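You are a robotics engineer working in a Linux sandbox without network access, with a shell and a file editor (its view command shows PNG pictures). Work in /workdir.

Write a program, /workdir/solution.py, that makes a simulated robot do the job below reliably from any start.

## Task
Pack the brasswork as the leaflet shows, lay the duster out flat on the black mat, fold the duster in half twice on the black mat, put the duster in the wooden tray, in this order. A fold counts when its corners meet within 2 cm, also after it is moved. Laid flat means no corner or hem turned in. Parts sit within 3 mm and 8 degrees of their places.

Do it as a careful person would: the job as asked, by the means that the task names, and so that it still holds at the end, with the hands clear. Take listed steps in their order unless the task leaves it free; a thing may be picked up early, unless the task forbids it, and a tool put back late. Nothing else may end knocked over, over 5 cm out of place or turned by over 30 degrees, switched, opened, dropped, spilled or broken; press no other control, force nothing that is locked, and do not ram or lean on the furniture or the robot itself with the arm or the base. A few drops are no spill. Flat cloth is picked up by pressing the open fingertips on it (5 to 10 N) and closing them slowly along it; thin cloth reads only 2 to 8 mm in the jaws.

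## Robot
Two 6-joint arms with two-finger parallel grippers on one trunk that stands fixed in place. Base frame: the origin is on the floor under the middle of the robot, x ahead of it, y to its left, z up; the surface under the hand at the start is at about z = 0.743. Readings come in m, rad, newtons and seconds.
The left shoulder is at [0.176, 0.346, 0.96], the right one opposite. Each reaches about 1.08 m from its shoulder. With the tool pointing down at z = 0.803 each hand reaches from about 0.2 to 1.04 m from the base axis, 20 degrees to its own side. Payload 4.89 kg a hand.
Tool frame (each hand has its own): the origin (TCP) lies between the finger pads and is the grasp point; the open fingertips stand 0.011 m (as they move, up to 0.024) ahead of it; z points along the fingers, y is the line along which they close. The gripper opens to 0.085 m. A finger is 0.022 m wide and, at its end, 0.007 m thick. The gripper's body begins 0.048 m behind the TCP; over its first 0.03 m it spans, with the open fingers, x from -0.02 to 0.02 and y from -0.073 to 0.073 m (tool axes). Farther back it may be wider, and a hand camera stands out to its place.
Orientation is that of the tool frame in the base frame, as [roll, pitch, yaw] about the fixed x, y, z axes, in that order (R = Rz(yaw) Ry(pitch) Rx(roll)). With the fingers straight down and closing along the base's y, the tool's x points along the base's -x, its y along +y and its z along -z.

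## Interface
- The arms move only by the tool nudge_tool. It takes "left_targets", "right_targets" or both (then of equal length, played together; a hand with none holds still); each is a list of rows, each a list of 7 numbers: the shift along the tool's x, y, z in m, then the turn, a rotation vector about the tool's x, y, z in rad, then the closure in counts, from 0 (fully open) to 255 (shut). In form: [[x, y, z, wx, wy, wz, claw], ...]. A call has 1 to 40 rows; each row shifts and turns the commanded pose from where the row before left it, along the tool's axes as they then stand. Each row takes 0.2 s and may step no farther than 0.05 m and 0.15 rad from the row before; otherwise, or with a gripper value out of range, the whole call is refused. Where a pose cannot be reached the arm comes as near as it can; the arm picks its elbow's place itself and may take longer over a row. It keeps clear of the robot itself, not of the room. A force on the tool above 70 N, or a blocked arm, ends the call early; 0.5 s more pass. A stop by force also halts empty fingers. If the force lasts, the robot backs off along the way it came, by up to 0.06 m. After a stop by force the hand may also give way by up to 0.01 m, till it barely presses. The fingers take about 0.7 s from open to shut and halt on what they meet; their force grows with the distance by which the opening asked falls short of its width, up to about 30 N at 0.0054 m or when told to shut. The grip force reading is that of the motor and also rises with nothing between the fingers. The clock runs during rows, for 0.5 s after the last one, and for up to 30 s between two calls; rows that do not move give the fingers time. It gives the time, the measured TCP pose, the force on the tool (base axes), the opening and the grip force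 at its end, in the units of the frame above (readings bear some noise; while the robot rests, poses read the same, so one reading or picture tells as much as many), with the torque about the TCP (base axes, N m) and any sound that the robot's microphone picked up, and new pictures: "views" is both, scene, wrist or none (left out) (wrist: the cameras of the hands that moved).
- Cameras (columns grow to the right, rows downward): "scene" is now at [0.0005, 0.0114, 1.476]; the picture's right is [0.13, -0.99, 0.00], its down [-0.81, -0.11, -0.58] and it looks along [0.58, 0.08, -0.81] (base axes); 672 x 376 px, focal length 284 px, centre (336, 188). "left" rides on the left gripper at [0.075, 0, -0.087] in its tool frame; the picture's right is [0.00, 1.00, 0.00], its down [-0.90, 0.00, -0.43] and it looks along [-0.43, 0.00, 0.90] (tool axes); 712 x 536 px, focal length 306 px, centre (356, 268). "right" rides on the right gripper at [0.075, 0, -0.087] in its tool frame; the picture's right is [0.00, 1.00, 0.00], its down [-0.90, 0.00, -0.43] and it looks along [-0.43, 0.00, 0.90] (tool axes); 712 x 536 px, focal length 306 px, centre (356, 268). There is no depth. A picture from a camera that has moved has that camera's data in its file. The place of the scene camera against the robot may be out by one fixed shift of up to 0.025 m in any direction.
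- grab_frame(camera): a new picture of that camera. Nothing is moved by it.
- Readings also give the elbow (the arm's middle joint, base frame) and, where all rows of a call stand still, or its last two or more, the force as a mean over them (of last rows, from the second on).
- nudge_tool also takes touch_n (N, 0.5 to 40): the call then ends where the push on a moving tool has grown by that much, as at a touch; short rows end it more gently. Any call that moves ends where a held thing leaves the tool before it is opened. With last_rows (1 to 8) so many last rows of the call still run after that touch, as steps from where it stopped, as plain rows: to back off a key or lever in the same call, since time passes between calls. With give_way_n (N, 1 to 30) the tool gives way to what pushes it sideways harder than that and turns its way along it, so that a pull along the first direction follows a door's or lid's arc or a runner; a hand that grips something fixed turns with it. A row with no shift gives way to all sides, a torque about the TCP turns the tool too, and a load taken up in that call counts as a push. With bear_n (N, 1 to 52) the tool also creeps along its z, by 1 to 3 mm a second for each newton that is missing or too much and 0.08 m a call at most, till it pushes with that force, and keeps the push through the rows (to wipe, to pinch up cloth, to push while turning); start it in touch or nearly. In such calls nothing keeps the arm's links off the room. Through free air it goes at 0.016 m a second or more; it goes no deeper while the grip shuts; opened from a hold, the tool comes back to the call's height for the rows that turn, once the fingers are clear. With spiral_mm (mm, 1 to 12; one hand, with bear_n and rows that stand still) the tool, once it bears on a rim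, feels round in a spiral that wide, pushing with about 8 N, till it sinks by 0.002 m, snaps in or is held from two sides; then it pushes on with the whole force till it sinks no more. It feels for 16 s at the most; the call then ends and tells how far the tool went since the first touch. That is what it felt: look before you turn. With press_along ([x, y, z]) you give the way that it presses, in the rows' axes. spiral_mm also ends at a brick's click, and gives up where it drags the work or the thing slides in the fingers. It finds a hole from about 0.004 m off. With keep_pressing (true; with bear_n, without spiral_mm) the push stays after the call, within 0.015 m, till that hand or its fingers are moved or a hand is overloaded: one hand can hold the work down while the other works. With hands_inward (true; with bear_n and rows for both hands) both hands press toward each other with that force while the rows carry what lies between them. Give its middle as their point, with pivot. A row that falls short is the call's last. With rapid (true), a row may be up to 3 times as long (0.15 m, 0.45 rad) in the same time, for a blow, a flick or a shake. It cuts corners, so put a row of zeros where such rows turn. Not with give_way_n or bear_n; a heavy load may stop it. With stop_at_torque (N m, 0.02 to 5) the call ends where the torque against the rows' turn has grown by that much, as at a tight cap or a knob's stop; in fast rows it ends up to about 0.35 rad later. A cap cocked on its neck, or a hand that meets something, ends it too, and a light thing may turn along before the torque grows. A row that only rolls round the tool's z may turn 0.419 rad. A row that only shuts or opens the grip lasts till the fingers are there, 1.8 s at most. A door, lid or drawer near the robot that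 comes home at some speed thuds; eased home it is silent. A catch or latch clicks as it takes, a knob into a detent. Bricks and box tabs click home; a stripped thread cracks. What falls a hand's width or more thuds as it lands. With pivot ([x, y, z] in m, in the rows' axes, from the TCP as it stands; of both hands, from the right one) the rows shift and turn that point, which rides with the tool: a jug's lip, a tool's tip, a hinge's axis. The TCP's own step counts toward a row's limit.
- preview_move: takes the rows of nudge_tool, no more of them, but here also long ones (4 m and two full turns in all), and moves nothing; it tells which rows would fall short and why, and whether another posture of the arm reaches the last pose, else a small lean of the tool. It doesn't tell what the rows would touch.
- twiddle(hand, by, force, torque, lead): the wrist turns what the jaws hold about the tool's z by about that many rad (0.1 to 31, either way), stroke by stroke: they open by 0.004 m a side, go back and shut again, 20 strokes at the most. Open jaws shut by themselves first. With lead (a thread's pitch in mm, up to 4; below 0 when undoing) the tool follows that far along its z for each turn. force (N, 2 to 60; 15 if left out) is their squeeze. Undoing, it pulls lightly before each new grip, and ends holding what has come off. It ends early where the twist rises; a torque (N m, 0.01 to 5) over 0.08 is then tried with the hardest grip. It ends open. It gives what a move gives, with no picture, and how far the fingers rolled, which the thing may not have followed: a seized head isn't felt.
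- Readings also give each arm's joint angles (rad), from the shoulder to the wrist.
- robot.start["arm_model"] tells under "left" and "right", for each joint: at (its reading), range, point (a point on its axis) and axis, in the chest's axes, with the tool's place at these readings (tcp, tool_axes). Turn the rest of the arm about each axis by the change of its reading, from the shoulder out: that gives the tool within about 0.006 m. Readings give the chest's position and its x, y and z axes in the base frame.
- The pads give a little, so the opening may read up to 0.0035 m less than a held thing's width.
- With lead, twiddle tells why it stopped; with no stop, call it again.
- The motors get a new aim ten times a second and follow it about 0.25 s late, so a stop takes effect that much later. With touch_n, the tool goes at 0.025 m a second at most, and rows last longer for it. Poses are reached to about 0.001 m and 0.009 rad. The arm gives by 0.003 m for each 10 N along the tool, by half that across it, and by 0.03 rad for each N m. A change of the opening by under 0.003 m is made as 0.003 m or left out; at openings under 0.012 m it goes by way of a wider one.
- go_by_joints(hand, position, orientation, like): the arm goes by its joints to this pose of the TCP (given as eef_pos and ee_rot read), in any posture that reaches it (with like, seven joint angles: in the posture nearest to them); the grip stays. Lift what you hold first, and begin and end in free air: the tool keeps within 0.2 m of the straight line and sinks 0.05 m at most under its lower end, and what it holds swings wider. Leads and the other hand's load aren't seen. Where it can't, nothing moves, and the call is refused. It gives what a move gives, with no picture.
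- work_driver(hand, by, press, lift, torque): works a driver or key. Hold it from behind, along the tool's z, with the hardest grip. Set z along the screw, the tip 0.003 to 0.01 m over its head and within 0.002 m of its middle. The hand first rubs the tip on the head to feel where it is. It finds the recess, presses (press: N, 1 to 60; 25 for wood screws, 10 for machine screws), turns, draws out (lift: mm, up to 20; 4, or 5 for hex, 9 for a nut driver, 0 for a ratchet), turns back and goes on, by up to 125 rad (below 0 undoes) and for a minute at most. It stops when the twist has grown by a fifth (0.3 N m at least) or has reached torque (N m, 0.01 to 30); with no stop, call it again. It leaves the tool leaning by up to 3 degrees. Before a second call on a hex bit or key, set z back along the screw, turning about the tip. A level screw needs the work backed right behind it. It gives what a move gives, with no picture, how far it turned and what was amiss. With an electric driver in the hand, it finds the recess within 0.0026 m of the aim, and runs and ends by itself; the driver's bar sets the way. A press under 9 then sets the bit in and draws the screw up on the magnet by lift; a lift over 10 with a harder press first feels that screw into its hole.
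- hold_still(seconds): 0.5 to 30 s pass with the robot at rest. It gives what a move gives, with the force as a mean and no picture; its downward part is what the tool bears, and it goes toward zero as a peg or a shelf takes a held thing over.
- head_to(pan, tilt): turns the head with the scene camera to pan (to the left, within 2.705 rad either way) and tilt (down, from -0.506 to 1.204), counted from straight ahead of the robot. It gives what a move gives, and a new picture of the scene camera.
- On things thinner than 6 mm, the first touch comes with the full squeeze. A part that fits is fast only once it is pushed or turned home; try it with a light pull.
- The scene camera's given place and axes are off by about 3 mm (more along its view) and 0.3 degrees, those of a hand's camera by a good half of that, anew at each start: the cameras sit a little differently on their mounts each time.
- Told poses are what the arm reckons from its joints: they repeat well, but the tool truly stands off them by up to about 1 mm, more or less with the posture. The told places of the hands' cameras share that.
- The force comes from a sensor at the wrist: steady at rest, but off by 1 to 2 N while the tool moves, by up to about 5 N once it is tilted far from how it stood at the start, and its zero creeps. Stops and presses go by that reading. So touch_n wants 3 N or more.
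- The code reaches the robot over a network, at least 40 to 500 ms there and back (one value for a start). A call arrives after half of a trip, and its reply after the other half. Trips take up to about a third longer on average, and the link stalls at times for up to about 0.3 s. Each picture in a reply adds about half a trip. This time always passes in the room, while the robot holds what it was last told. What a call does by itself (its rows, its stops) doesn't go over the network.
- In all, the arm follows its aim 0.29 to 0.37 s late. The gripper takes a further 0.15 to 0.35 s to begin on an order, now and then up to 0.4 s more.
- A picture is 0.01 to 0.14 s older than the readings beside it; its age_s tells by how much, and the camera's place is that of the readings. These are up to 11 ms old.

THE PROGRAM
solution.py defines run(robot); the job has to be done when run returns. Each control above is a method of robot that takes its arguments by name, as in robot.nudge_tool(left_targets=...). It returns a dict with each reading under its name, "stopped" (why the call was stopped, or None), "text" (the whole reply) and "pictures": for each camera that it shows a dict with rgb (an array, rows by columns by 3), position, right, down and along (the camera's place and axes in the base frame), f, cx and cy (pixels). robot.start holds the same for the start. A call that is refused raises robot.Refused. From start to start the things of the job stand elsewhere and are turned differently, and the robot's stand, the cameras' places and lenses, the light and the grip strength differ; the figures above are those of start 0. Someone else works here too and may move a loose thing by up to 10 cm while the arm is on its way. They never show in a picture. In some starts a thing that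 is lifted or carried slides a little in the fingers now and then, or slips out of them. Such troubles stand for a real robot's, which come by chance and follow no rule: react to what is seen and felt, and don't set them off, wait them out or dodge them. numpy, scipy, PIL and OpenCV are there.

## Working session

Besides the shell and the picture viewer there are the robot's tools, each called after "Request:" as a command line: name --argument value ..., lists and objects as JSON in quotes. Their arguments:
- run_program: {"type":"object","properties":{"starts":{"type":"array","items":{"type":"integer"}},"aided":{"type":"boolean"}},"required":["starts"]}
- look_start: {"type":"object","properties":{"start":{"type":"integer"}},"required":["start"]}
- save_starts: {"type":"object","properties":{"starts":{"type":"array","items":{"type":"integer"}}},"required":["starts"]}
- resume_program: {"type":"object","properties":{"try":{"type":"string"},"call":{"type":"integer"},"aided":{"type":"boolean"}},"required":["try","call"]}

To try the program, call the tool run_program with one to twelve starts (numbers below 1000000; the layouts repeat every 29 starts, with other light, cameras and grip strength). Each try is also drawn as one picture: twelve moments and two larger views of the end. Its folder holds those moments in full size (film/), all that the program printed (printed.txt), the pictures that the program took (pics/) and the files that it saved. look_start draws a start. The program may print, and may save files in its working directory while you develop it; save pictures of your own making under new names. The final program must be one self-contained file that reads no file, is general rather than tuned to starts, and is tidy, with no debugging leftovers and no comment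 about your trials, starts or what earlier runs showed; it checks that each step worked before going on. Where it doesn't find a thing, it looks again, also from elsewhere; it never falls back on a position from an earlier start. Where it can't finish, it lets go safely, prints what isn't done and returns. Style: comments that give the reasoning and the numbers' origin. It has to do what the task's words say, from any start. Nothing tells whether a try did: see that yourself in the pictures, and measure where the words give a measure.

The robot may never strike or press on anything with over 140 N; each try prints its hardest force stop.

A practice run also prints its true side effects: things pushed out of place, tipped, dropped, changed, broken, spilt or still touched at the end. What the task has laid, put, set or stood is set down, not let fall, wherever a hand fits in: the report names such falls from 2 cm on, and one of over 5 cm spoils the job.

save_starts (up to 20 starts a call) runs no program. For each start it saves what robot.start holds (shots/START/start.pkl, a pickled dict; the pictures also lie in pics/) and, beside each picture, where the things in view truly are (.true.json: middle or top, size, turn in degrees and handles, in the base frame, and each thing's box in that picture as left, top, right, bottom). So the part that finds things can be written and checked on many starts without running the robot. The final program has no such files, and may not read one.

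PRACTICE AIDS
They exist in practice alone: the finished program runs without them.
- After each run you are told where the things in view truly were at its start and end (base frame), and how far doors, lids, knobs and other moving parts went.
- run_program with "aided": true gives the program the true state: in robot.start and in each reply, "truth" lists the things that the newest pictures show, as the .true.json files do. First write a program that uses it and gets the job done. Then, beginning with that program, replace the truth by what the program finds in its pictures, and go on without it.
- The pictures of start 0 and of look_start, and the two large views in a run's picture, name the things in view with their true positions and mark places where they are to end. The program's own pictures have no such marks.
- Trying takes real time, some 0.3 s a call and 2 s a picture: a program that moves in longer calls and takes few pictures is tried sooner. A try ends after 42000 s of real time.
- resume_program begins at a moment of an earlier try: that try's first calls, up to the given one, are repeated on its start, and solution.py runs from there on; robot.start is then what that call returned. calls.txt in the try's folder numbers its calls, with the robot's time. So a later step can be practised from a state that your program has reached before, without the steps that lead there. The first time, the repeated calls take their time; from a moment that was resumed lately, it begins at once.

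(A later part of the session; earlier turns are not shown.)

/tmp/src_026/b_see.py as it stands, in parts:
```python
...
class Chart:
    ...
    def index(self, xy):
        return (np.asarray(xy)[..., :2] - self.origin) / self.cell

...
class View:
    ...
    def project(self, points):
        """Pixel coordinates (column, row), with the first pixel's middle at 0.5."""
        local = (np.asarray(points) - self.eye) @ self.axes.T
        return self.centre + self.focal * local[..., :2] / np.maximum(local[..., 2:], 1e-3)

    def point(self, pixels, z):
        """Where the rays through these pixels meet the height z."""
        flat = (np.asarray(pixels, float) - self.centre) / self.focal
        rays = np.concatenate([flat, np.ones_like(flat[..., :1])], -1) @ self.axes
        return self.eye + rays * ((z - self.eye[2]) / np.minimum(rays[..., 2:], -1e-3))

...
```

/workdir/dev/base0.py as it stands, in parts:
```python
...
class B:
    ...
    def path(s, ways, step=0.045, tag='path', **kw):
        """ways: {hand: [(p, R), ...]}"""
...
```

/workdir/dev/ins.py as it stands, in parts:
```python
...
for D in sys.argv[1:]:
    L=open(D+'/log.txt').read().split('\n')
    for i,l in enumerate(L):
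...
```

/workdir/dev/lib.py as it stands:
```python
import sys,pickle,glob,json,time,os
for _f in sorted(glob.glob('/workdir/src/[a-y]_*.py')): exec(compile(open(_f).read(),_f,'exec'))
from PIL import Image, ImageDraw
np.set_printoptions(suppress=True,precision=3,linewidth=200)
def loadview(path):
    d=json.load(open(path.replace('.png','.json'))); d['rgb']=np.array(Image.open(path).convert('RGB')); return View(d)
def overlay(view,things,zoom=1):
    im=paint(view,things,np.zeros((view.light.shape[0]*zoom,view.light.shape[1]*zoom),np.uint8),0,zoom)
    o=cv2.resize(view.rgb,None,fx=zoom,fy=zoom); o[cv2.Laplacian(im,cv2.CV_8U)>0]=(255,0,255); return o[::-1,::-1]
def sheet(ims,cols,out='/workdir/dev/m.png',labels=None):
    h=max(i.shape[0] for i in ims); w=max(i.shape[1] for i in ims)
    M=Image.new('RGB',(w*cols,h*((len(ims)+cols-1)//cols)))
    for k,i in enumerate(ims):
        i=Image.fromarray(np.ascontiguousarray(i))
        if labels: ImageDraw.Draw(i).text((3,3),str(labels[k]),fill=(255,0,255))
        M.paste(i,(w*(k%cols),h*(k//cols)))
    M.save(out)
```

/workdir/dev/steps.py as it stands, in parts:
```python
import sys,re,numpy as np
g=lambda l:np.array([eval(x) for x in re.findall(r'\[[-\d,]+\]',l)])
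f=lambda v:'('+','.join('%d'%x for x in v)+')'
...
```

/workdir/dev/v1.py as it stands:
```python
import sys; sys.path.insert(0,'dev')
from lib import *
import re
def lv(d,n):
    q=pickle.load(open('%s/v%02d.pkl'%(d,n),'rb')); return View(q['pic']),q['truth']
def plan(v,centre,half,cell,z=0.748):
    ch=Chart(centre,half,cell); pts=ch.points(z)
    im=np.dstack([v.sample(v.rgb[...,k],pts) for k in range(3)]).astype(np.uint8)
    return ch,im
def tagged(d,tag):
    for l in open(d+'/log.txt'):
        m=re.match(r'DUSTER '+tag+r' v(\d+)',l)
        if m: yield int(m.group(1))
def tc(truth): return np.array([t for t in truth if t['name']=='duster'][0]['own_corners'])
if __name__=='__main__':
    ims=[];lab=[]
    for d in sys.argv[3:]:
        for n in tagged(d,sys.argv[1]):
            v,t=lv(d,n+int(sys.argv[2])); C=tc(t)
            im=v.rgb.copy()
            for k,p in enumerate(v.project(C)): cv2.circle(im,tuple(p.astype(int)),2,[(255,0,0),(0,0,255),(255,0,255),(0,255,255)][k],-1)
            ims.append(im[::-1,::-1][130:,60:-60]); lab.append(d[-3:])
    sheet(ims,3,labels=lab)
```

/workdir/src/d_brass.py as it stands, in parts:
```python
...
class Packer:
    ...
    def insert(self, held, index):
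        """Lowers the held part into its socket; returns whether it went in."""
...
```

```bash
cd /workdir && cat > dev/res.py <<'EOF'
import sys,re,numpy as np
g=lambda l:np.array([eval(x) for x in re.findall(r'\[[-\d,]+\]',l)])
f=lambda v:'('+','.join('%d'%x for x in v)+')'
def mx(C,d=3):
    D=np.linalg.norm((C[:,None]-C[None])[...,:d],axis=2); i,j=np.unravel_index(D.argmax(),D.shape); return '%4.1f[%d%d]'%(D.max(),i,j)
for D in sys.argv[1:]:
    L=open(D+'/log.txt').read().split('\n')
    def last(before):
        i=L.index(before) if before in L else len(L)
        return g([l for l in L[:i] if l.startswith('DUSTER')][-1])
    if 'FOLD2' not in L: print(D,'incomplete'); continue
    h,q,t=last('FOLD1'),last('FOLD2'),last('END')
    print(D[9:],L[0][7:].ljust(12),'F1 %4.1f %4.1f'%(np.linalg.norm(h[0]-h[3]),np.linalg.norm(h[1]-h[2])),'| F2',mx(q),mx(q,2),''.join(f(q[k]-q[0]) for k in (1,2,3)).ljust(34),'| tray',mx(t),mx(t,2),''.join(f(t[k]-t[0]) for k in (1,2,3)).ljust(34),'d',''.join(f((t[k]-t[0]-q[k]+q[0])[:2]) for k in (1,2,3)))
EOF
python dev/res.py runs/027_start*; grep -n "force.*limit\|STOP" runs/027_start18[02]/log.txt | cut -c1-260 | head -30
```

```text
start175 1 A 0 B 0    F1  4.1  4.6 | F2 15.0[01] 14.3[02] (-2,11,10)(-3,14,3)(1,1,1)         | tray 13.9[12] 12.0[02] (-1,0,10)(-1,12,3)(1,1,1)          d (1,-11)(2,-2)(0,0)
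start176 2 A 0 B 1    F1  4.1  7.7 | F2 16.6[02] 16.3[02] (-5,9,8)(3,16,3)(5,3,1)            | tray 21.7[12] 21.1[12] (-13,-8,8)(-2,10,3)(4,0,2)         d (-8,-17)(-5,-6)(-1,-3)
start178 4 A 1 B 0    F1  4.6 10.0 | F2 19.1[13] 19.0[13] (-5,13,3)(-10,6,2)(1,-5,1)         | tray 17.1[23] 17.0[23] (-1,10,4)(-9,6,3)(3,-6,1)          d (4,-3)(1,0)(2,-1)
start180 6 A 0 B 0    F1 10.0  5.4 | F2 16.5[13] 16.0[13] (1,12,6)(-6,9,2)(1,-4,2)           | tray 16.2[23] 16.2[23] (-3,-1,6)(-3,8,2)(3,-7,2)          d (-4,-13)(3,-1)(2,-3)
start181 7 A 0 B 1    F1  5.4  7.5 | F2 22.8[02] 22.5[02] (4,8,11)(8,21,4)(10,8,1)           | tray 19.6[12] 18.7[12] (5,-4,9)(10,14,3)(11,1,2)          d (1,-12)(2,-7)(1,-7)
start182 8 A 1 B 1    F1  7.8  8.1 | F2 20.8[02] 20.4[02] (8,10,7)(-4,20,4)(6,7,0)           | tray 17.1[12] 16.4[12] (7,2,8)(-3,15,3)(5,1,1)            d (-1,-8)(1,-5)(-1,-6)
start183 9 A 0 B 1    F1  8.3 10.7 | F2 17.2[23] 17.2[23] (2,7,8)(-3,9,3)(11,-1,2)           | tray 19.2[23] 19.2[23] (-3,-3,7)(-4,7,2)(11,-5,2)         d (-5,-10)(-1,-2)(0,-4)
start184 10 A 0 B 0   F1  5.9  8.6 | F2 16.4[12] 15.7[12] (0,10,8)(-14,3,3)(0,3,2)           | tray 16.8[02] 16.6[02] (-1,-5,7)(-14,-9,2)(1,-7,2)        d (-1,-15)(0,-12)(1,-10)
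start186 12 A 0 B 1   F1  5.1 10.0 | F2 17.4[02] 17.3[02] (-4,3,5)(-17,3,2)(-3,2,2)          | tray 15.0[02] 15.0[02] (-9,-10,6)(-15,0,1)(-1,1,2)        d (-5,-13)(2,-3)(2,-1)
start187 13 A 1 B 0   F1  7.2 11.0 | F2 18.5[23] 18.4[23] (3,6,9)(3,17,0)(10,0,2)            | tray 17.8[12] 17.1[12] (-1,-7,8)(1,10,3)(9,-1,2)          d (-4,-13)(-2,-7)(-1,-1)
start197 23 A 0 B 0   F1  7.1  4.4 | F2 13.0[23] 13.0[23] (0,5,7)(-4,3,2)(7,-4,2)            | tray 13.4[23] 13.3[23] (-1,2,7)(-5,1,1)(8,-2,2)           d (-1,-3)(-1,-2)(1,2)
start198 24 A 1 B 1   F1  5.5 14.2 | F2 18.0[13] 16.2[13] (-1,12,9)(-5,3,3)(5,-3,1)          | tray 15.3[13] 13.0[13] (0,1,10)(-1,-3,3)(7,-10,2)         d (1,-11)(4,-6)(2,-7)
runs/027_start180/log.txt:37:  #30 nudge_tool {'touch_n': 5} L[7] [0.598  0.5554 0.8124] F[0.2, 0.4, 0.0] gap 0.0320 t=68.0 STOP: stopped in row 3 (left hand): the force on the tool changed by as much as was asked; the commanded pose now li
runs/027_start180/log.txt:39:  #32 nudge_tool {'bear_n': 8, 'spiral_mm': 5, 'press_along': [-0.004999979166692708, -0.0015926330083668476, 0.9999862317694346]} L[3] [0.5996 0.5565 0.7966] F[-0.3, 0.4, 1.0] gap 0.0320 t=75.8 STOP: stopped in row 3 (left hand): 
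runs/027_start180/log.txt:63:  #52 nudge_tool {'touch_n': 5} L[7] [0.5999 0.4359 0.7973] F[-0.3, 0.1, 0.7] gap 0.0320 t=111.9 STOP: stopped in row 7 (left hand): the force on the tool changed by as much as was asked; the commanded pose now li
runs/027_start180/log.txt:85:  #70 nudge_tool {'touch_n': 5} L[7] [0.5991 0.496  0.8079] F[-0.7, -0.5, 0.9] gap 0.0292 t=145.7 STOP: stopped in row 7 (left hand): the force on the tool changed by as much as was asked; the commanded pose now li
runs/027_start180/log.txt:109:  #90 nudge_tool {'touch_n': 5} L[7] [0.5405 0.556  0.7927] F[0.0, 0.5, 0.9] gap 0.0289 t=181.9 STOP: stopped in row 7 (left hand): the force on the tool changed by as much as was asked; the commanded pose now li
runs/027_start180/log.txt:133:  #110 nudge_tool {'touch_n': 5} L[7] [0.5413 0.4358 0.7939] F[0.1, 0.7, 1.1] gap 0.0286 t=216.7 STOP: stopped in row 7 (left hand): the force on the tool changed by as much as was asked; the commanded pose now li
runs/027_start180/log.txt:157:  #130 nudge_tool {'touch_n': 5} L[7] [0.5417 0.4956 0.8124] F[-0.1, 0.2, 1.3] gap 0.0180 t=253.2 STOP: stopped in row 7 (left hand): the force on the tool changed by as much as was asked; the commanded pose now li
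runs/027_start180/log.txt:239:  #188 nudge_tool  L[1] [0.6997 0.1774 0.7681] F[1.0, 0.2, 0.5] gap 0.0129 t=376.3 STOP: stopped in row 1 (left hand): the held thing left the tool; the commanded pose is now the measured one
runs/027_start180/log.txt:292:  #226 nudge_tool {'bear_n': 12, 'press_along': [0.31741284705034656, -0.021422507272310508, 0.9480454423230782]} R[4] [ 0.4003 -0.0984  0.7704] F[-13.2, -1.4, 24.0] gap 0.0167 t=456.6 STOP: stopped in row 4 (right hand): the forc
runs/027_start180/log.txt:365:  #287 nudge_tool  L[3] [0.3644 0.2405 0.8389] F[-0.2, 1.6, -2.7] gap 0.0119 R[3] [0.4333 0.1296 0.8321] F[0.7, 0.3, -0.5] gap 0.0116 t=579.6 STOP: stopped in row 3 (right hand): the held thing left the tool; the commanded pose is
runs/027_start182/log.txt:39:  #32 nudge_tool {'touch_n': 5} L[7] [0.6475 0.4553 0.8125] F[0.1, 0.6, -0.4] gap 0.0319 t=64.5 STOP: stopped in row 3 (left hand): the force on the tool changed by as much as was asked; the commanded pose now li
runs/027_start182/log.txt:41:  #34 nudge_tool {'bear_n': 8, 'spiral_mm': 5, 'press_along': [0.0059999640000648, 0.0005926428873674652, 0.9999818244380276]} L[3] [0.6483 0.4557 0.7964] F[-0.5, 0.1, 0.5] gap 0.0319 t=69.7 STOP: stopped in row 3 (left hand): it s
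runs/027_start182/log.txt:62:  #51 nudge_tool {'touch_n': 5} L[7] [0.6466 0.3354 0.8131] F[0.0, 0.2, 0.2] gap 0.0319 t=97.6 STOP: stopped in row 3 (left hand): the force on the tool changed by as much as was asked; the commanded pose now li
runs/027_start182/log.txt:64:  #53 nudge_tool {'bear_n': 8, 'spiral_mm': 5, 'press_along': [-0.0019999986666669333, 0.003592638676016657, 0.9999915464406072]} L[3] [0.6464 0.3337 0.797 ] F[-0.5, -0.2, 0.3] gap 0.0319 t=103.2 STOP: stopped in row 3 (left hand):
runs/027_start182/log.txt:95:  #78 nudge_tool {'touch_n': 5} L[7] [0.6469 0.3943 0.8078] F[-0.1, 0.6, 0.8] gap 0.0293 t=146.7 STOP: stopped in row 7 (left hand): the force on the tool changed by as much as was asked; the commanded pose now li
runs/027_start182/log.txt:119:  #98 nudge_tool {'touch_n': 5} L[7] [0.5895 0.4551 0.7927] F[-0.1, 0.6, -0.7] gap 0.0289 t=178.4 STOP: stopped in row 7 (left hand): the force on the tool changed by as much as was asked; the commanded pose now li
runs/027_start182/log.txt:143:  #118 nudge_tool {'touch_n': 5} L[7] [0.588  0.3348 0.7933] F[0.0, -0.2, 0.0] gap 0.0285 t=208.4 STOP: stopped in row 7 (left hand): the force on the tool changed by as much as was asked; the commanded pose now li
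runs/027_start182/log.txt:167:  #138 nudge_tool {'touch_n': 5} L[7] [0.5881 0.3958 0.8126] F[0.4, 0.3, 1.6] gap 0.0175 t=239.0 STOP: stopped in row 7 (left hand): the force on the tool changed by as much as was asked; the commanded pose now li
runs/027_start182/log.txt:253:  #200 nudge_tool  L[1] [0.746  0.0729 0.7686] F[0.9, 0.3, 0.3] gap 0.0125 t=357.0 STOP: stopped in row 1 (left hand): the held thing left the tool; the commanded pose is now the measured one
runs/027_start182/log.txt:321:  #249 nudge_tool {'bear_n': 12, 'press_along': [0.31266746191268835, -0.016709742620628004, 0.9497156641661914]} R[4] [ 0.4453 -0.2002  0.7702] F[1.1, 3.0, 5.3] gap 0.0152 t=448.0 STOP: stopped in row 4 (right hand): the force on
runs/027_start182/log.txt:340:  #264 nudge_tool {'bear_n': 12, 'press_along': [0.31551563859272713, -0.021436805594650492, 0.9486782094943053]} R[4] [ 0.4475 -0.1866  0.771 ] F[-0.4, -0.6, 1.2] gap 0.0148 t=474.8 STOP: stopped in row 4 (right hand): the force 
runs/027_start182/log.txt:413:  #325 nudge_tool  L[3] [0.4071 0.1338 0.8376] F[-0.1, -0.1, 0.1] gap 0.0122 R[3] [0.4735 0.0231 0.8295] F[-0.6, -0.4, 0.4] gap 0.0118 t=579.5 STOP: stopped in row 3 (right hand): the held thing left the tool; the commanded pose i
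```

View /workdir/runs/027_start181/film.png

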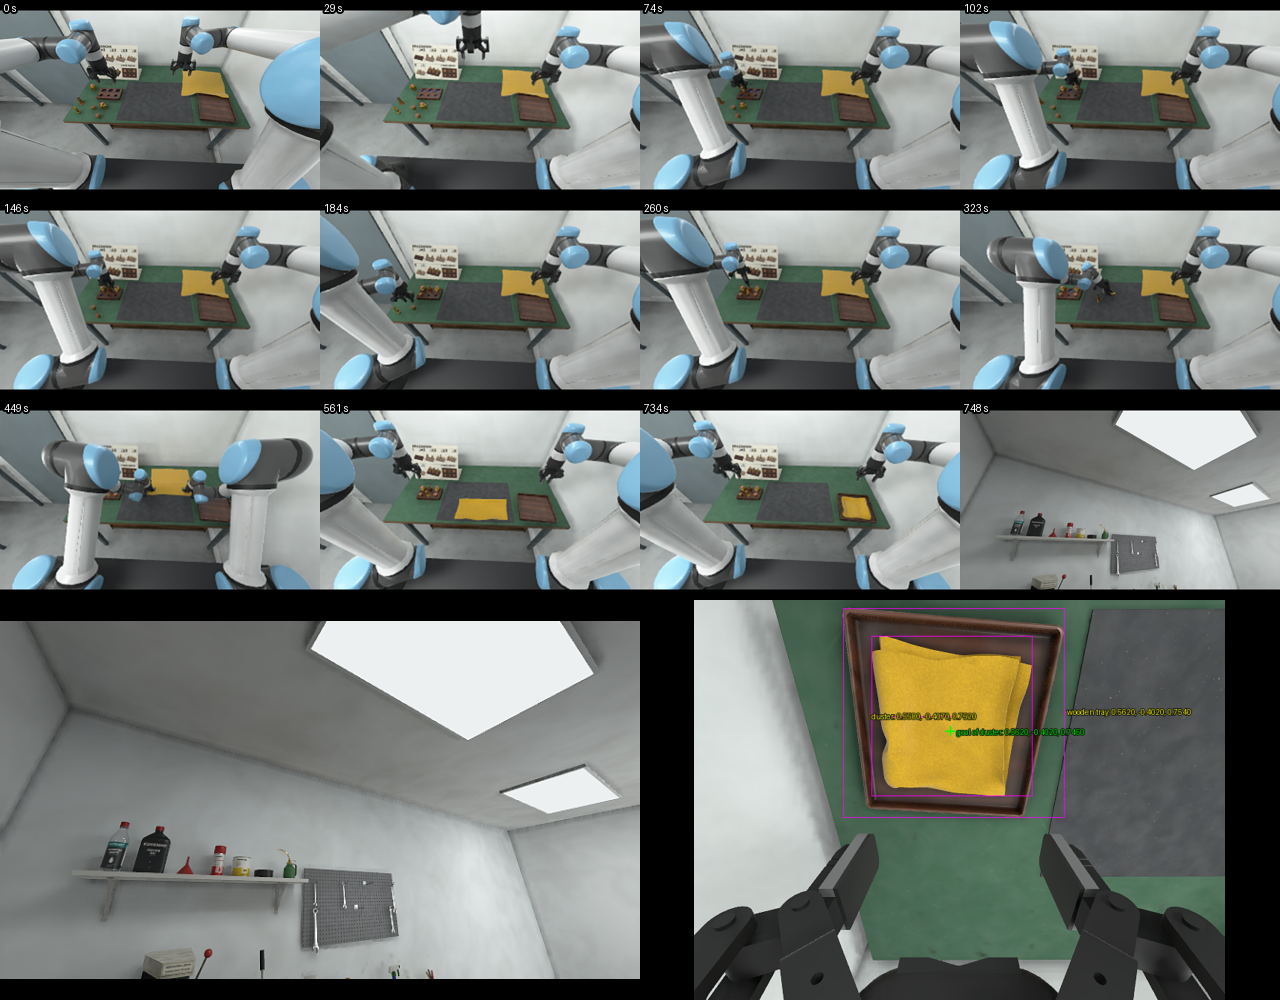

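```bash
cd /workdir && cat dev/v5.py; grep -E "^(DUSTER|TIPS|SLIDE|FOLD|FLAT|SEE)" runs/027_start184/log.txt | sed -n '/FLAT/,$p' | cut -c1-200
```

```text
import sys; sys.path.insert(0,'dev')
from v1 import *
ims=[];lab=[]
for d in sys.argv[2:]:
    for n in list(tagged(d,sys.argv[1]))[:1]:
        v,t=lv(d,n); C=tc(t)
        ch=Chart(C[0,:2]+[0.025,-0.025],0.05,0.0005); pts=ch.points(0.750)
        g=np.log(v.rgb[...,:2].astype(np.float32).mean(2)+8); g=cv2.GaussianBlur(g,(0,0),0.7)
        bh=cv2.morphologyEx(g,cv2.MORPH_BLACKHAT,cv2.getStructuringElement(cv2.MORPH_ELLIPSE,(7,7)))
        a=np.dstack([v.sample(v.rgb[...,k],pts) for k in range(3)]).astype(np.uint8)
        b=np.dstack([np.clip(v.sample(bh,pts)*2500,0,255)]*3).astype(np.uint8)
        for im in (a,b):
            for k,c in enumerate(C): cv2.circle(im,tuple(ch.index(v.point(v.project(c),0.75))[::-1].astype(int)),2,[(255,0,0),(0,0,255),(255,0,255),(0,255,255)][k],-1)
        ims+= [a[::-1,::-1],b[::-1,::-1]]; lab+=[d[-3:],'']
sheet(ims,8,labels=lab)
FLAT
FOLD True 
TIPS 2 near [ 393. -231.] top [ 392. -222.] stack [ 393. -231.]
DUSTER close one v07 [394,152,744] [394,-231,744] [391,-221,745] [408,153,747] top 0.762 open 0.51 MISS 03:14 12:10
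TIPS 2 near [395. 152.] top [408. 153.] stack [393. 152.]
DUSTER close c3 v08 [394,152,744] [394,-231,744] [391,-221,745] [408,153,747] top 0.762 open 0.51 MISS 03:14 12:10
SLIDE {'l': ([0.436, 0.124], [0.423, 0.124])} (2,) {'force': 4, 'step': 0.005}
TIPS 2 near [395. 152.] top [399. 153.] stack [394. 152.]
DUSTER close c3 v09 [394,152,744] [394,-231,744] [391,-223,745] [399,151,747] top 0.762 open 0.5 MISS 03:6 12:9
SEE v10 [395,152] [394,-231] [583,-249] [583,145] area 0.504 yaw -0.02
DUSTER  [394,152,744] [394,-231,744] [391,-223,745] [399,151,747] top 0.762 open 0.5 MISS 03:6 12:9
FOLD1
DUSTER note r lifted v11 [394,149,744] [404,-135,833] [399,-133,839] [401,147,747] top 0.846 open 0.37 MISS 03:8 12:8 01:298 23:295 max 298
DUSTER note r released v13 [394,149,744] [401,140,757] [395,146,749] [401,148,746] top 0.77 open 0.26 MISS 03:7 12:12 01:17 23:7 max 17
FOLD True 
DUSTER note l stroke v14 [394,149,744] [414,143,756] [400,147,747] [402,148,746] top 0.771 open 0.26 MISS 03:8 12:17 01:24 23:2 max 24
DUSTER note l stroke v15 [394,149,744] [404,146,755] [399,150,749] [402,149,746] top 0.77 open 0.26 MISS 03:8 12:9 01:15 23:4 max 15
DUSTER note l stroke v16 [394,149,744] [413,157,756] [391,149,747] [399,151,745] top 0.774 open 0.25 MISS 03:5 12:25 01:24 23:8 max 25
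TIPS 4 near [395. 152.] top [409. 152.] stack [389. 150.]
DUSTER close mat v17 [394,149,744] [412,158,756] [390,149,747] [399,151,745] top 0.773 open 0.25 MISS 03:5 12:25 01:23 23:9 max 25
SLIDE {'l': ([0.437, 0.123], [0.423, 0.131])} (4,) {'force': 4, 'step': 0.005}
TIPS 4 near [395. 152.] top [395. 158.] stack [379. 152.]
DUSTER close mat v18 [394,149,744] [394,159,752] [380,152,747] [394,152,746] top 0.774 open 0.26 MISS 03:4 12:16 01:13 23:14 max 16
SEE v19 [380,153] [383,-31] [584,-30] [561,165] area 0.259 yaw 0.05
DUSTER  [394,149,744] [394,159,752] [380,152,747] [394,152,746] top 0.774 open 0.26 MISS 03:4 12:16 01:13 23:14 max 16
FOLD2
DUSTER note r lifted v22 [390,38,744] [395,33,749] [377,29,746] [391,32,746] top 0.857 open 0.18 MISS 03:6 12:19 01:9 23:14 max 19
SEE v23 [404,-381] [439,-558] [637,-530] [590,-338] area 0.263 yaw 0.20
DUSTER  [416,-377,746] [415,-382,753] [402,-386,748] [417,-384,748] top 0.775 open 0.25 MISS 03:7 12:14 01:9 23:15 max 17
TIPS 5 near [ 404. -381.] top [ 421. -382.] stack [ 405. -385.]
DUSTER close tray v24 [416,-377,746] [415,-382,753] [402,-386,748] [417,-384,748] top 0.775 open 0.25 MISS 03:7 12:14 01:9 23:15 max 17
```

```bash
cd /workdir && cat dev/v1.py; cat dev/v2.py
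```

```text
import sys; sys.path.insert(0,'dev')
from lib import *
import re
def lv(d,n):
    q=pickle.load(open('%s/v%02d.pkl'%(d,n),'rb')); return View(q['pic']),q['truth']
def plan(v,centre,half,cell,z=0.748):
    ch=Chart(centre,half,cell); pts=ch.points(z)
    im=np.dstack([v.sample(v.rgb[...,k],pts) for k in range(3)]).astype(np.uint8)
    return ch,im
def tagged(d,tag):
    for l in open(d+'/log.txt'):
        m=re.match(r'DUSTER '+tag+r' v(\d+)',l)
        if m: yield int(m.group(1))
def tc(truth): return np.array([t for t in truth if t['name']=='duster'][0]['own_corners'])
if __name__=='__main__':
    ims=[];lab=[]
    for d in sys.argv[3:]:
        for n in tagged(d,sys.argv[1]):
            v,t=lv(d,n+int(sys.argv[2])); C=tc(t)
            im=v.rgb.copy()
            for k,p in enumerate(v.project(C)): cv2.circle(im,tuple(p.astype(int)),2,[(255,0,0),(0,0,255),(255,0,255),(0,255,255)][k],-1)
            ims.append(im[::-1,::-1][130:,60:-60]); lab.append(d[-3:])
    sheet(ims,3,labels=lab)
import sys; sys.path.insert(0,'dev')
from v1 import *
ims=[];lab=[]
for d in sys.argv[2:]:
    for n in tagged(d,sys.argv[1]):
        v,t=lv(d,n); C=tc(t)
        im=v.rgb.copy()
        for k,p in enumerate(v.project(C)): cv2.circle(im,tuple(p.astype(int)),2,[(255,0,0),(0,0,255),(255,0,255),(0,255,255)][k],-1)
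        ims.append(im[::-1,::-1][90:490,130:-130]); lab.append(d[-3:])
sheet(ims,4,labels=lab)
```

```bash
cd /workdir && cat > dev/v7.py <<'EOF'
import sys; sys.path.insert(0,'dev')
from v1 import *
# plan views of the folded duster at each logged moment after FOLD1
ims=[];lab=[]
for d in sys.argv[1:]:
    L=open(d+'/log.txt').read().split('\n'); i=L.index('FOLD1'); row=[]
    for l in L[i:]:
        m=re.match(r'(DUSTER note . (released|stroke)|SEE) v(\d+)',l)
        if m: row.append((int(m.group(3)),(m.group(2) or 'see')))
    row=[r for r in row if r[1]!='see']+[r for r in row if r[1]=='see'][-2:]
    for n,tag in row[-6:]:
        v,t=lv(d,n); C=tc(t)
        ch,im=plan(v,C[0,:2]+[0.095,-0.095],0.125,0.001,0.752)
        for k,c in enumerate(C): cv2.circle(im,tuple(ch.index(v.point(v.project(c),0.752))[::-1].astype(int)),2,[(255,0,0),(0,0,255),(255,0,255),(0,255,255)][k],-1)
        ims.append(np.ascontiguousarray(im[::-1,::-1])); lab.append(d[-3:]+' '+tag)
sheet(ims,6,labels=lab)
EOF
python dev/v7.py runs/027_start{175,184,197,180,181,176}
```

```text
(no output)
```

View /workdir/dev/m.png

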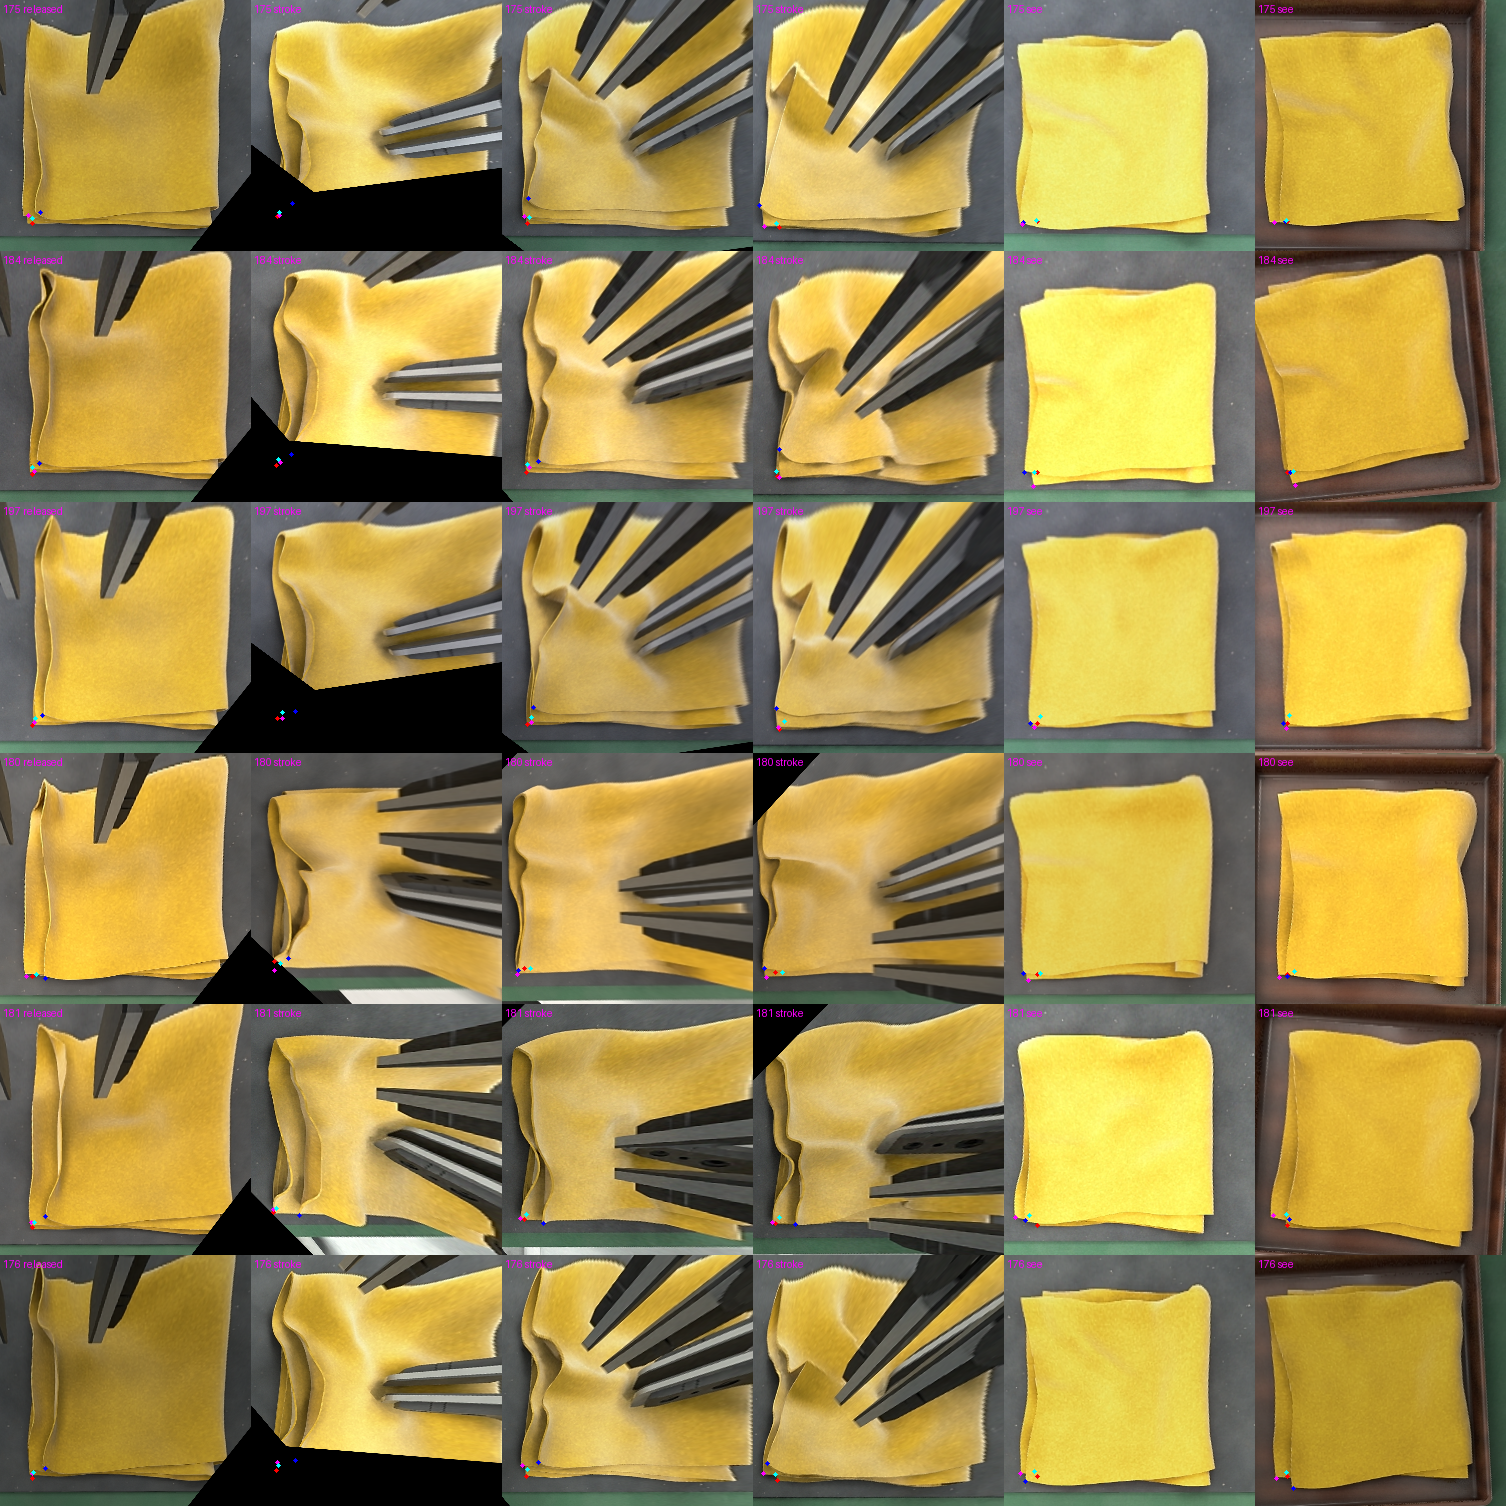

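```bash
cd /workdir && cat > dev/f1.py <<'EOF'
import sys,re,numpy as np
g=lambda l:np.array([eval(x) for x in re.findall(r'\[[-\d,]+\]',l)])
f=lambda v:'('+','.join('%d'%x for x in v)+')'
for D in sys.argv[1:]:
    L=open(D+'/log.txt').read().split('\n'); i=L.index('FLAT'); j=L.index('FOLD1')
    flat=g([l for l in L[:i] if l.startswith('DUSTER')][-1])
    out=[]
    for l in L[i:j]:
        if l.startswith('DUSTER close'):
            C=g(l); out.append(l.split()[2]+f(C[2]-C[1])+f(C[3]-C[0]))
        if l.startswith('SLIDE'): out.append('drag')
    print(D[9:],'flat far edge',f((flat[2]-flat[3])[:2]),'near',f((flat[1]-flat[0])[:2]),'|',' '.join(out))
EOF
python dev/f1.py runs/027_start*; sed -n 283,300p runs/027_start180/log.txt | cut -c1-330;  sed -n 312,345p runs/027_start182/log.txt | cut -c1-330
```

```text
start175 flat far edge (8,-382) near (10,-380) | one(-10,10,0)(14,3,2) drag one(-2,3,0)(14,2,3) c3(-2,3,0)(14,2,3) drag c3(-4,2,1)(3,-2,2)
start176 flat far edge (8,-382) near (3,-381) | one(-2,8,1)(8,1,3) c3(-2,8,1)(8,1,3) drag c3(-3,7,1)(2,-2,3)
start178 flat far edge (10,-383) near (8,-379) | one(-5,9,1)(9,3,2) c3(-5,9,1)(9,3,2) drag c3(-6,8,1)(4,1,2)
start180 flat far edge (5,-379) near (1,-378) | one(1,7,2)(10,-1,2) c3(1,7,2)(10,-1,2) drag c3(0,5,2)(2,-4,9)
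start181 flat far edge (10,-382) near (5,-381) | one(-2,11,2)(13,0,3) c3(-2,11,2)(13,0,3) drag c3(-2,7,2)(3,-2,4)
start182 flat far edge (9,-380) near (6,-381) | one(-11,13,1)(11,5,3) drag one(-4,8,1)(11,4,4) c3(-4,8,1)(11,4,4) drag c3(-4,7,1)(6,3,4)
start183 flat far edge (8,-382) near (6,-379) | one(-7,9,2)(12,4,3) c3(-7,9,2)(12,4,3) drag c3(-7,8,1)(8,2,3) drag c3(-7,8,1)(7,2,4)
start184 flat far edge (6,-383) near (-1,-382) | one(-3,10,1)(14,1,3) c3(-3,10,1)(14,1,3) drag c3(-3,8,1)(5,-1,3)
start186 flat far edge (10,-382) near (7,-381) | one(-6,9,2)(10,2,3) c3(-6,9,2)(10,2,3) drag c3(-6,8,1)(4,-1,3)
start187 flat far edge (9,-383) near (3,-382) | one(-6,13,2)(15,3,4) c3(-6,13,2)(15,3,4) drag c3(-6,9,2)(6,0,4)
start197 flat far edge (9,-382) near (6,-379) | one(-9,10,2)(11,-1,4) drag one(-2,4,1)(11,-1,4) c3(-2,4,1)(11,-1,4) drag c3(-3,3,1)(5,-3,4)
start198 flat far edge (10,-383) near (7,-381) | one(-11,9,5)(5,0,7) c3(-11,9,5)(5,0,7) drag c3(-11,8,4)(-1,-2,5)
FOLD1
  #218 preview_move  PREVIEW every row is in reach
  #219 nudge_tool  L[15] [0.5007 0.5006 1.0001] F[-0.3, -0.5, 0.3] gap 0.0853 t=442.1
  #220 nudge_tool  R[10] [ 0.4013 -0.1158  0.7707] F[0.3, 0.5, -0.9] gap 0.0524 t=445.1
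  #221 nudge_tool {'bear_n': 12, 'press_along': [0.31551563859272724, -0.05462063554266399, 0.9473470683843065]} R[7] [ 0.401  -0.1166  0.7671] F[-0.7, -2.3, 11.9] gap 0.0537 t=447.6
  #222 nudge_tool {'bear_n': 12, 'press_along': [0.315515638592727, -0.047987922020408656, 0.947706199802231]} R[3] [ 0.4013 -0.1147  0.7671] F[-2.6, -2.7, 11.3] gap 0.0537 t=449.2
  #223 nudge_tool {'bear_n': 12, 'press_along': [0.31076711253982814, -0.0366726753820345, 0.9497783513241296]} R[3] [ 0.4014 -0.1145  0.7668] F[-2.1, -3.9, 11.9] gap 0.0537 t=450.8
  #224 nudge_tool {'bear_n': 12, 'press_along': [0.3107671125398282, -0.02717321654590495, 0.9500975834440416]} R[3] [ 0.4013 -0.1143  0.7667] F[-4.8, -4.2, 12.3] gap 0.0541 t=452.5
  #225 nudge_tool {'bear_n': 12, 'press_along': [0.31361716807297396, -0.023349588365940113, 0.9492623813324897]} R[4] [ 0.4012 -0.104   0.7694] F[-4.4, -1.4, 13.5] gap 0.0354 t=454.6
  #226 nudge_tool {'bear_n': 12, 'press_along': [0.31741284705034656, -0.021422507272310508, 0.9480454423230782]} R[4] [ 0.4003 -0.0984  0.7704] F[-13.2, -1.4, 24.0] gap 0.0167 t=456.6 STOP: stopped in row 4 (right hand): the force on the tool passed its limit at 70 N (the readings are from after the
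TAKE False 
  #227 nudge_tool  R[1] [ 0.4002 -0.0966  0.7777] F[0.7, -0.1, -1.5] gap 0.0163 t=457.9
  #228 nudge_tool  R[5] [ 0.4017 -0.11    0.7768] F[0.4, 0.4, -1.0] gap 0.0456 t=460.2
  #229 nudge_tool  R[3] [ 0.4019 -0.1102  0.8402] F[0.8, 0.3, -1.4] gap 0.0456 t=461.9
FOLD False 
  #230 preview_move  PREVIEW every row is in reach
  #231 nudge_tool  L[15] [0.4002 0.0551 1.0122] F[-0.1, 0.9, -0.3] gap 0.0853 R[15] [ 0.501  -0.3381  1.0005] F[0.4, 0.3, -0.3] gap 0.0456 t=466.2
  #232 grab_frame {'camera': 'left'}
FOLD1
  #241 preview_move  PREVIEW every row is in reach
  #242 nudge_tool  L[15] [0.5327 0.4001 0.9995] F[-0.3, 0.4, 0.1] gap 0.0851 t=434.3
  #243 nudge_tool  R[10] [ 0.4477 -0.2186  0.7696] F[-0.5, -0.6, -0.8] gap 0.0524 t=437.1
  #244 nudge_tool {'bear_n': 12, 'press_along': [0.31741284705034656, -0.05647752359503899, 0.9466041273182603]} R[7] [ 0.4485 -0.22    0.7669] F[-2.1, -2.9, 11.4] gap 0.0532 t=439.4
  #245 nudge_tool {'bear_n': 12, 'press_along': [0.31361716807297396, -0.04612297412171005, 0.9484286705641368]} R[3] [ 0.4483 -0.2182  0.7669] F[-2.6, -2.9, 12.1] gap 0.0532 t=440.8
  #246 nudge_tool {'bear_n': 12, 'press_along': [0.3155156385927272, -0.04135285709957632, 0.9480188938059861]} R[3] [ 0.4486 -0.2174  0.7668] F[-0.4, -2.0, 12.8] gap 0.0532 t=442.2
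  #247 nudge_tool {'bear_n': 12, 'press_along': [0.31361716807297396, -0.026197266165190053, 0.9491880609949527]} R[3] [ 0.4485 -0.2174  0.7667] F[0.1, -0.9, 13.0] gap 0.0528 t=443.7
  #248 nudge_tool {'bear_n': 12, 'press_along': [0.31930878585700095, -0.023302896946469052, 0.9473641719362357]} R[4] [ 0.4479 -0.2089  0.769 ] F[-0.1, -1.1, 13.2] gap 0.0346 t=445.4
  #249 nudge_tool {'bear_n': 12, 'press_along': [0.31266746191268835, -0.016709742620628004, 0.9497156641661914]} R[4] [ 0.4453 -0.2002  0.7702] F[1.1, 3.0, 5.3] gap 0.0152 t=448.0 STOP: stopped in row 4 (right hand): the force on the tool passed its limit at 70 N (the readings are from after the
TAKE False 
  #250 nudge_tool  R[1] [ 0.4484 -0.1996  0.7786] F[-1.3, -0.3, -0.5] gap 0.0175 t=449.1
  #251 nudge_tool  R[5] [ 0.4477 -0.214   0.7763] F[-0.7, -0.4, -0.1] gap 0.0456 t=450.9
  #252 nudge_tool  R[3] [ 0.4477 -0.2139  0.8404] F[-0.8, -0.6, -1.2] gap 0.0456 t=452.4
FOLD False 
  #253 preview_move  PREVIEW every row is in reach
  #254 nudge_tool  L[15] [ 0.4436 -0.0501  1.0122] F[0.2, 0.2, 0.2] gap 0.0851 R[15] [ 0.5349 -0.44    0.9994] F[0.2, -0.2, -0.5] gap 0.0456 t=456.4
  #255 grab_frame {'camera': 'left'}
SEE v12 [390,144] [396,-235] [580,-251] [579,144] area 0.498 yaw -0.01
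DUSTER  [390,143,744] [408,-233,744] [396,-231,752] [396,145,748] top 0.761 open 0.5 MISS 03:7 12:15
  #256 preview_move  PREVIEW every row is in reach
  #257 nudge_tool  L[15] [0.5367 0.4003 1.0012] F[-0.1, 0.9, 0.6] gap 0.0851 t=460.9
  #258 nudge_tool  R[10] [ 0.4475 -0.2053  0.7709] F[-0.2, -0.2, -0.5] gap 0.0524 t=463.8
  #259 nudge_tool {'bear_n': 12, 'press_along': [0.31551563859272713, -0.06125067266470638, 0.9469415171495781]} R[7] [ 0.4489 -0.207   0.7666] F[-3.4, -2.8, 13.5] gap 0.0536 t=466.0
  #260 nudge_tool {'bear_n': 12, 'press_along': [0.31171744308496674, -0.04330598562207536, 0.9491874563466749]} R[3] [ 0.4484 -0.2046  0.767 ] F[-3.3, -2.5, 11.4] gap 0.0532 t=467.5
  #261 nudge_tool {'bear_n': 12, 'press_along': [0.3174128470503465, -0.043219964015050266, 0.9473020211305001]} R[3] [ 0.4484 -0.2051  0.7665] F[-2.5, -0.6, 12.8] gap 0.0536 t=468.9
  #262 nudge_tool {'bear_n': 12, 'press_along': [0.313617168072974, -0.025248065163760793, 0.9492137836627608]} R[3] [ 0.4483 -0.2048  0.7665] F[-3.3, -1.0, 13.0] gap 0.0532 t=470.3
  #263 nudge_tool {'bear_n': 12, 'press_along': [0.31551563859272713, -0.021436805594650492, 0.9486782094943053]} R[4] [ 0.4471 -0.1968  0.7691] F[-1.8, -2.1, 13.1] gap 0.0331 t=472.0
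  #264 nudge_tool {'bear_n': 12, 'press_along': [0.31551563859272713, -0.021436805594650492, 0.9486782094943053]} R[4] [ 0.4475 -0.1866  0.771 ] F[-0.4, -0.6, 1.2] gap 0.0148 t=474.8 STOP: stopped in row 4 (right hand): the force on the tool passed its limit at 81 N (the readings are from after the
TAKE False 
  #265 nudge_tool  R[1] [ 0.4469 -0.1856  0.7771] F[-0.8, -0.5, -0.6] gap 0.0148 t=475.8
  #266 nudge_tool  R[5] [ 0.448  -0.2015  0.7773] F[-0.6, -0.3, -0.2] gap 0.0448 t=477.7
  #267 nudge_tool  R[3] [ 0.4481 -0.2017  0.8396] F[-0.9, -0.4, -0.6] gap 0.0448 t=479.1
FOLD False 
```

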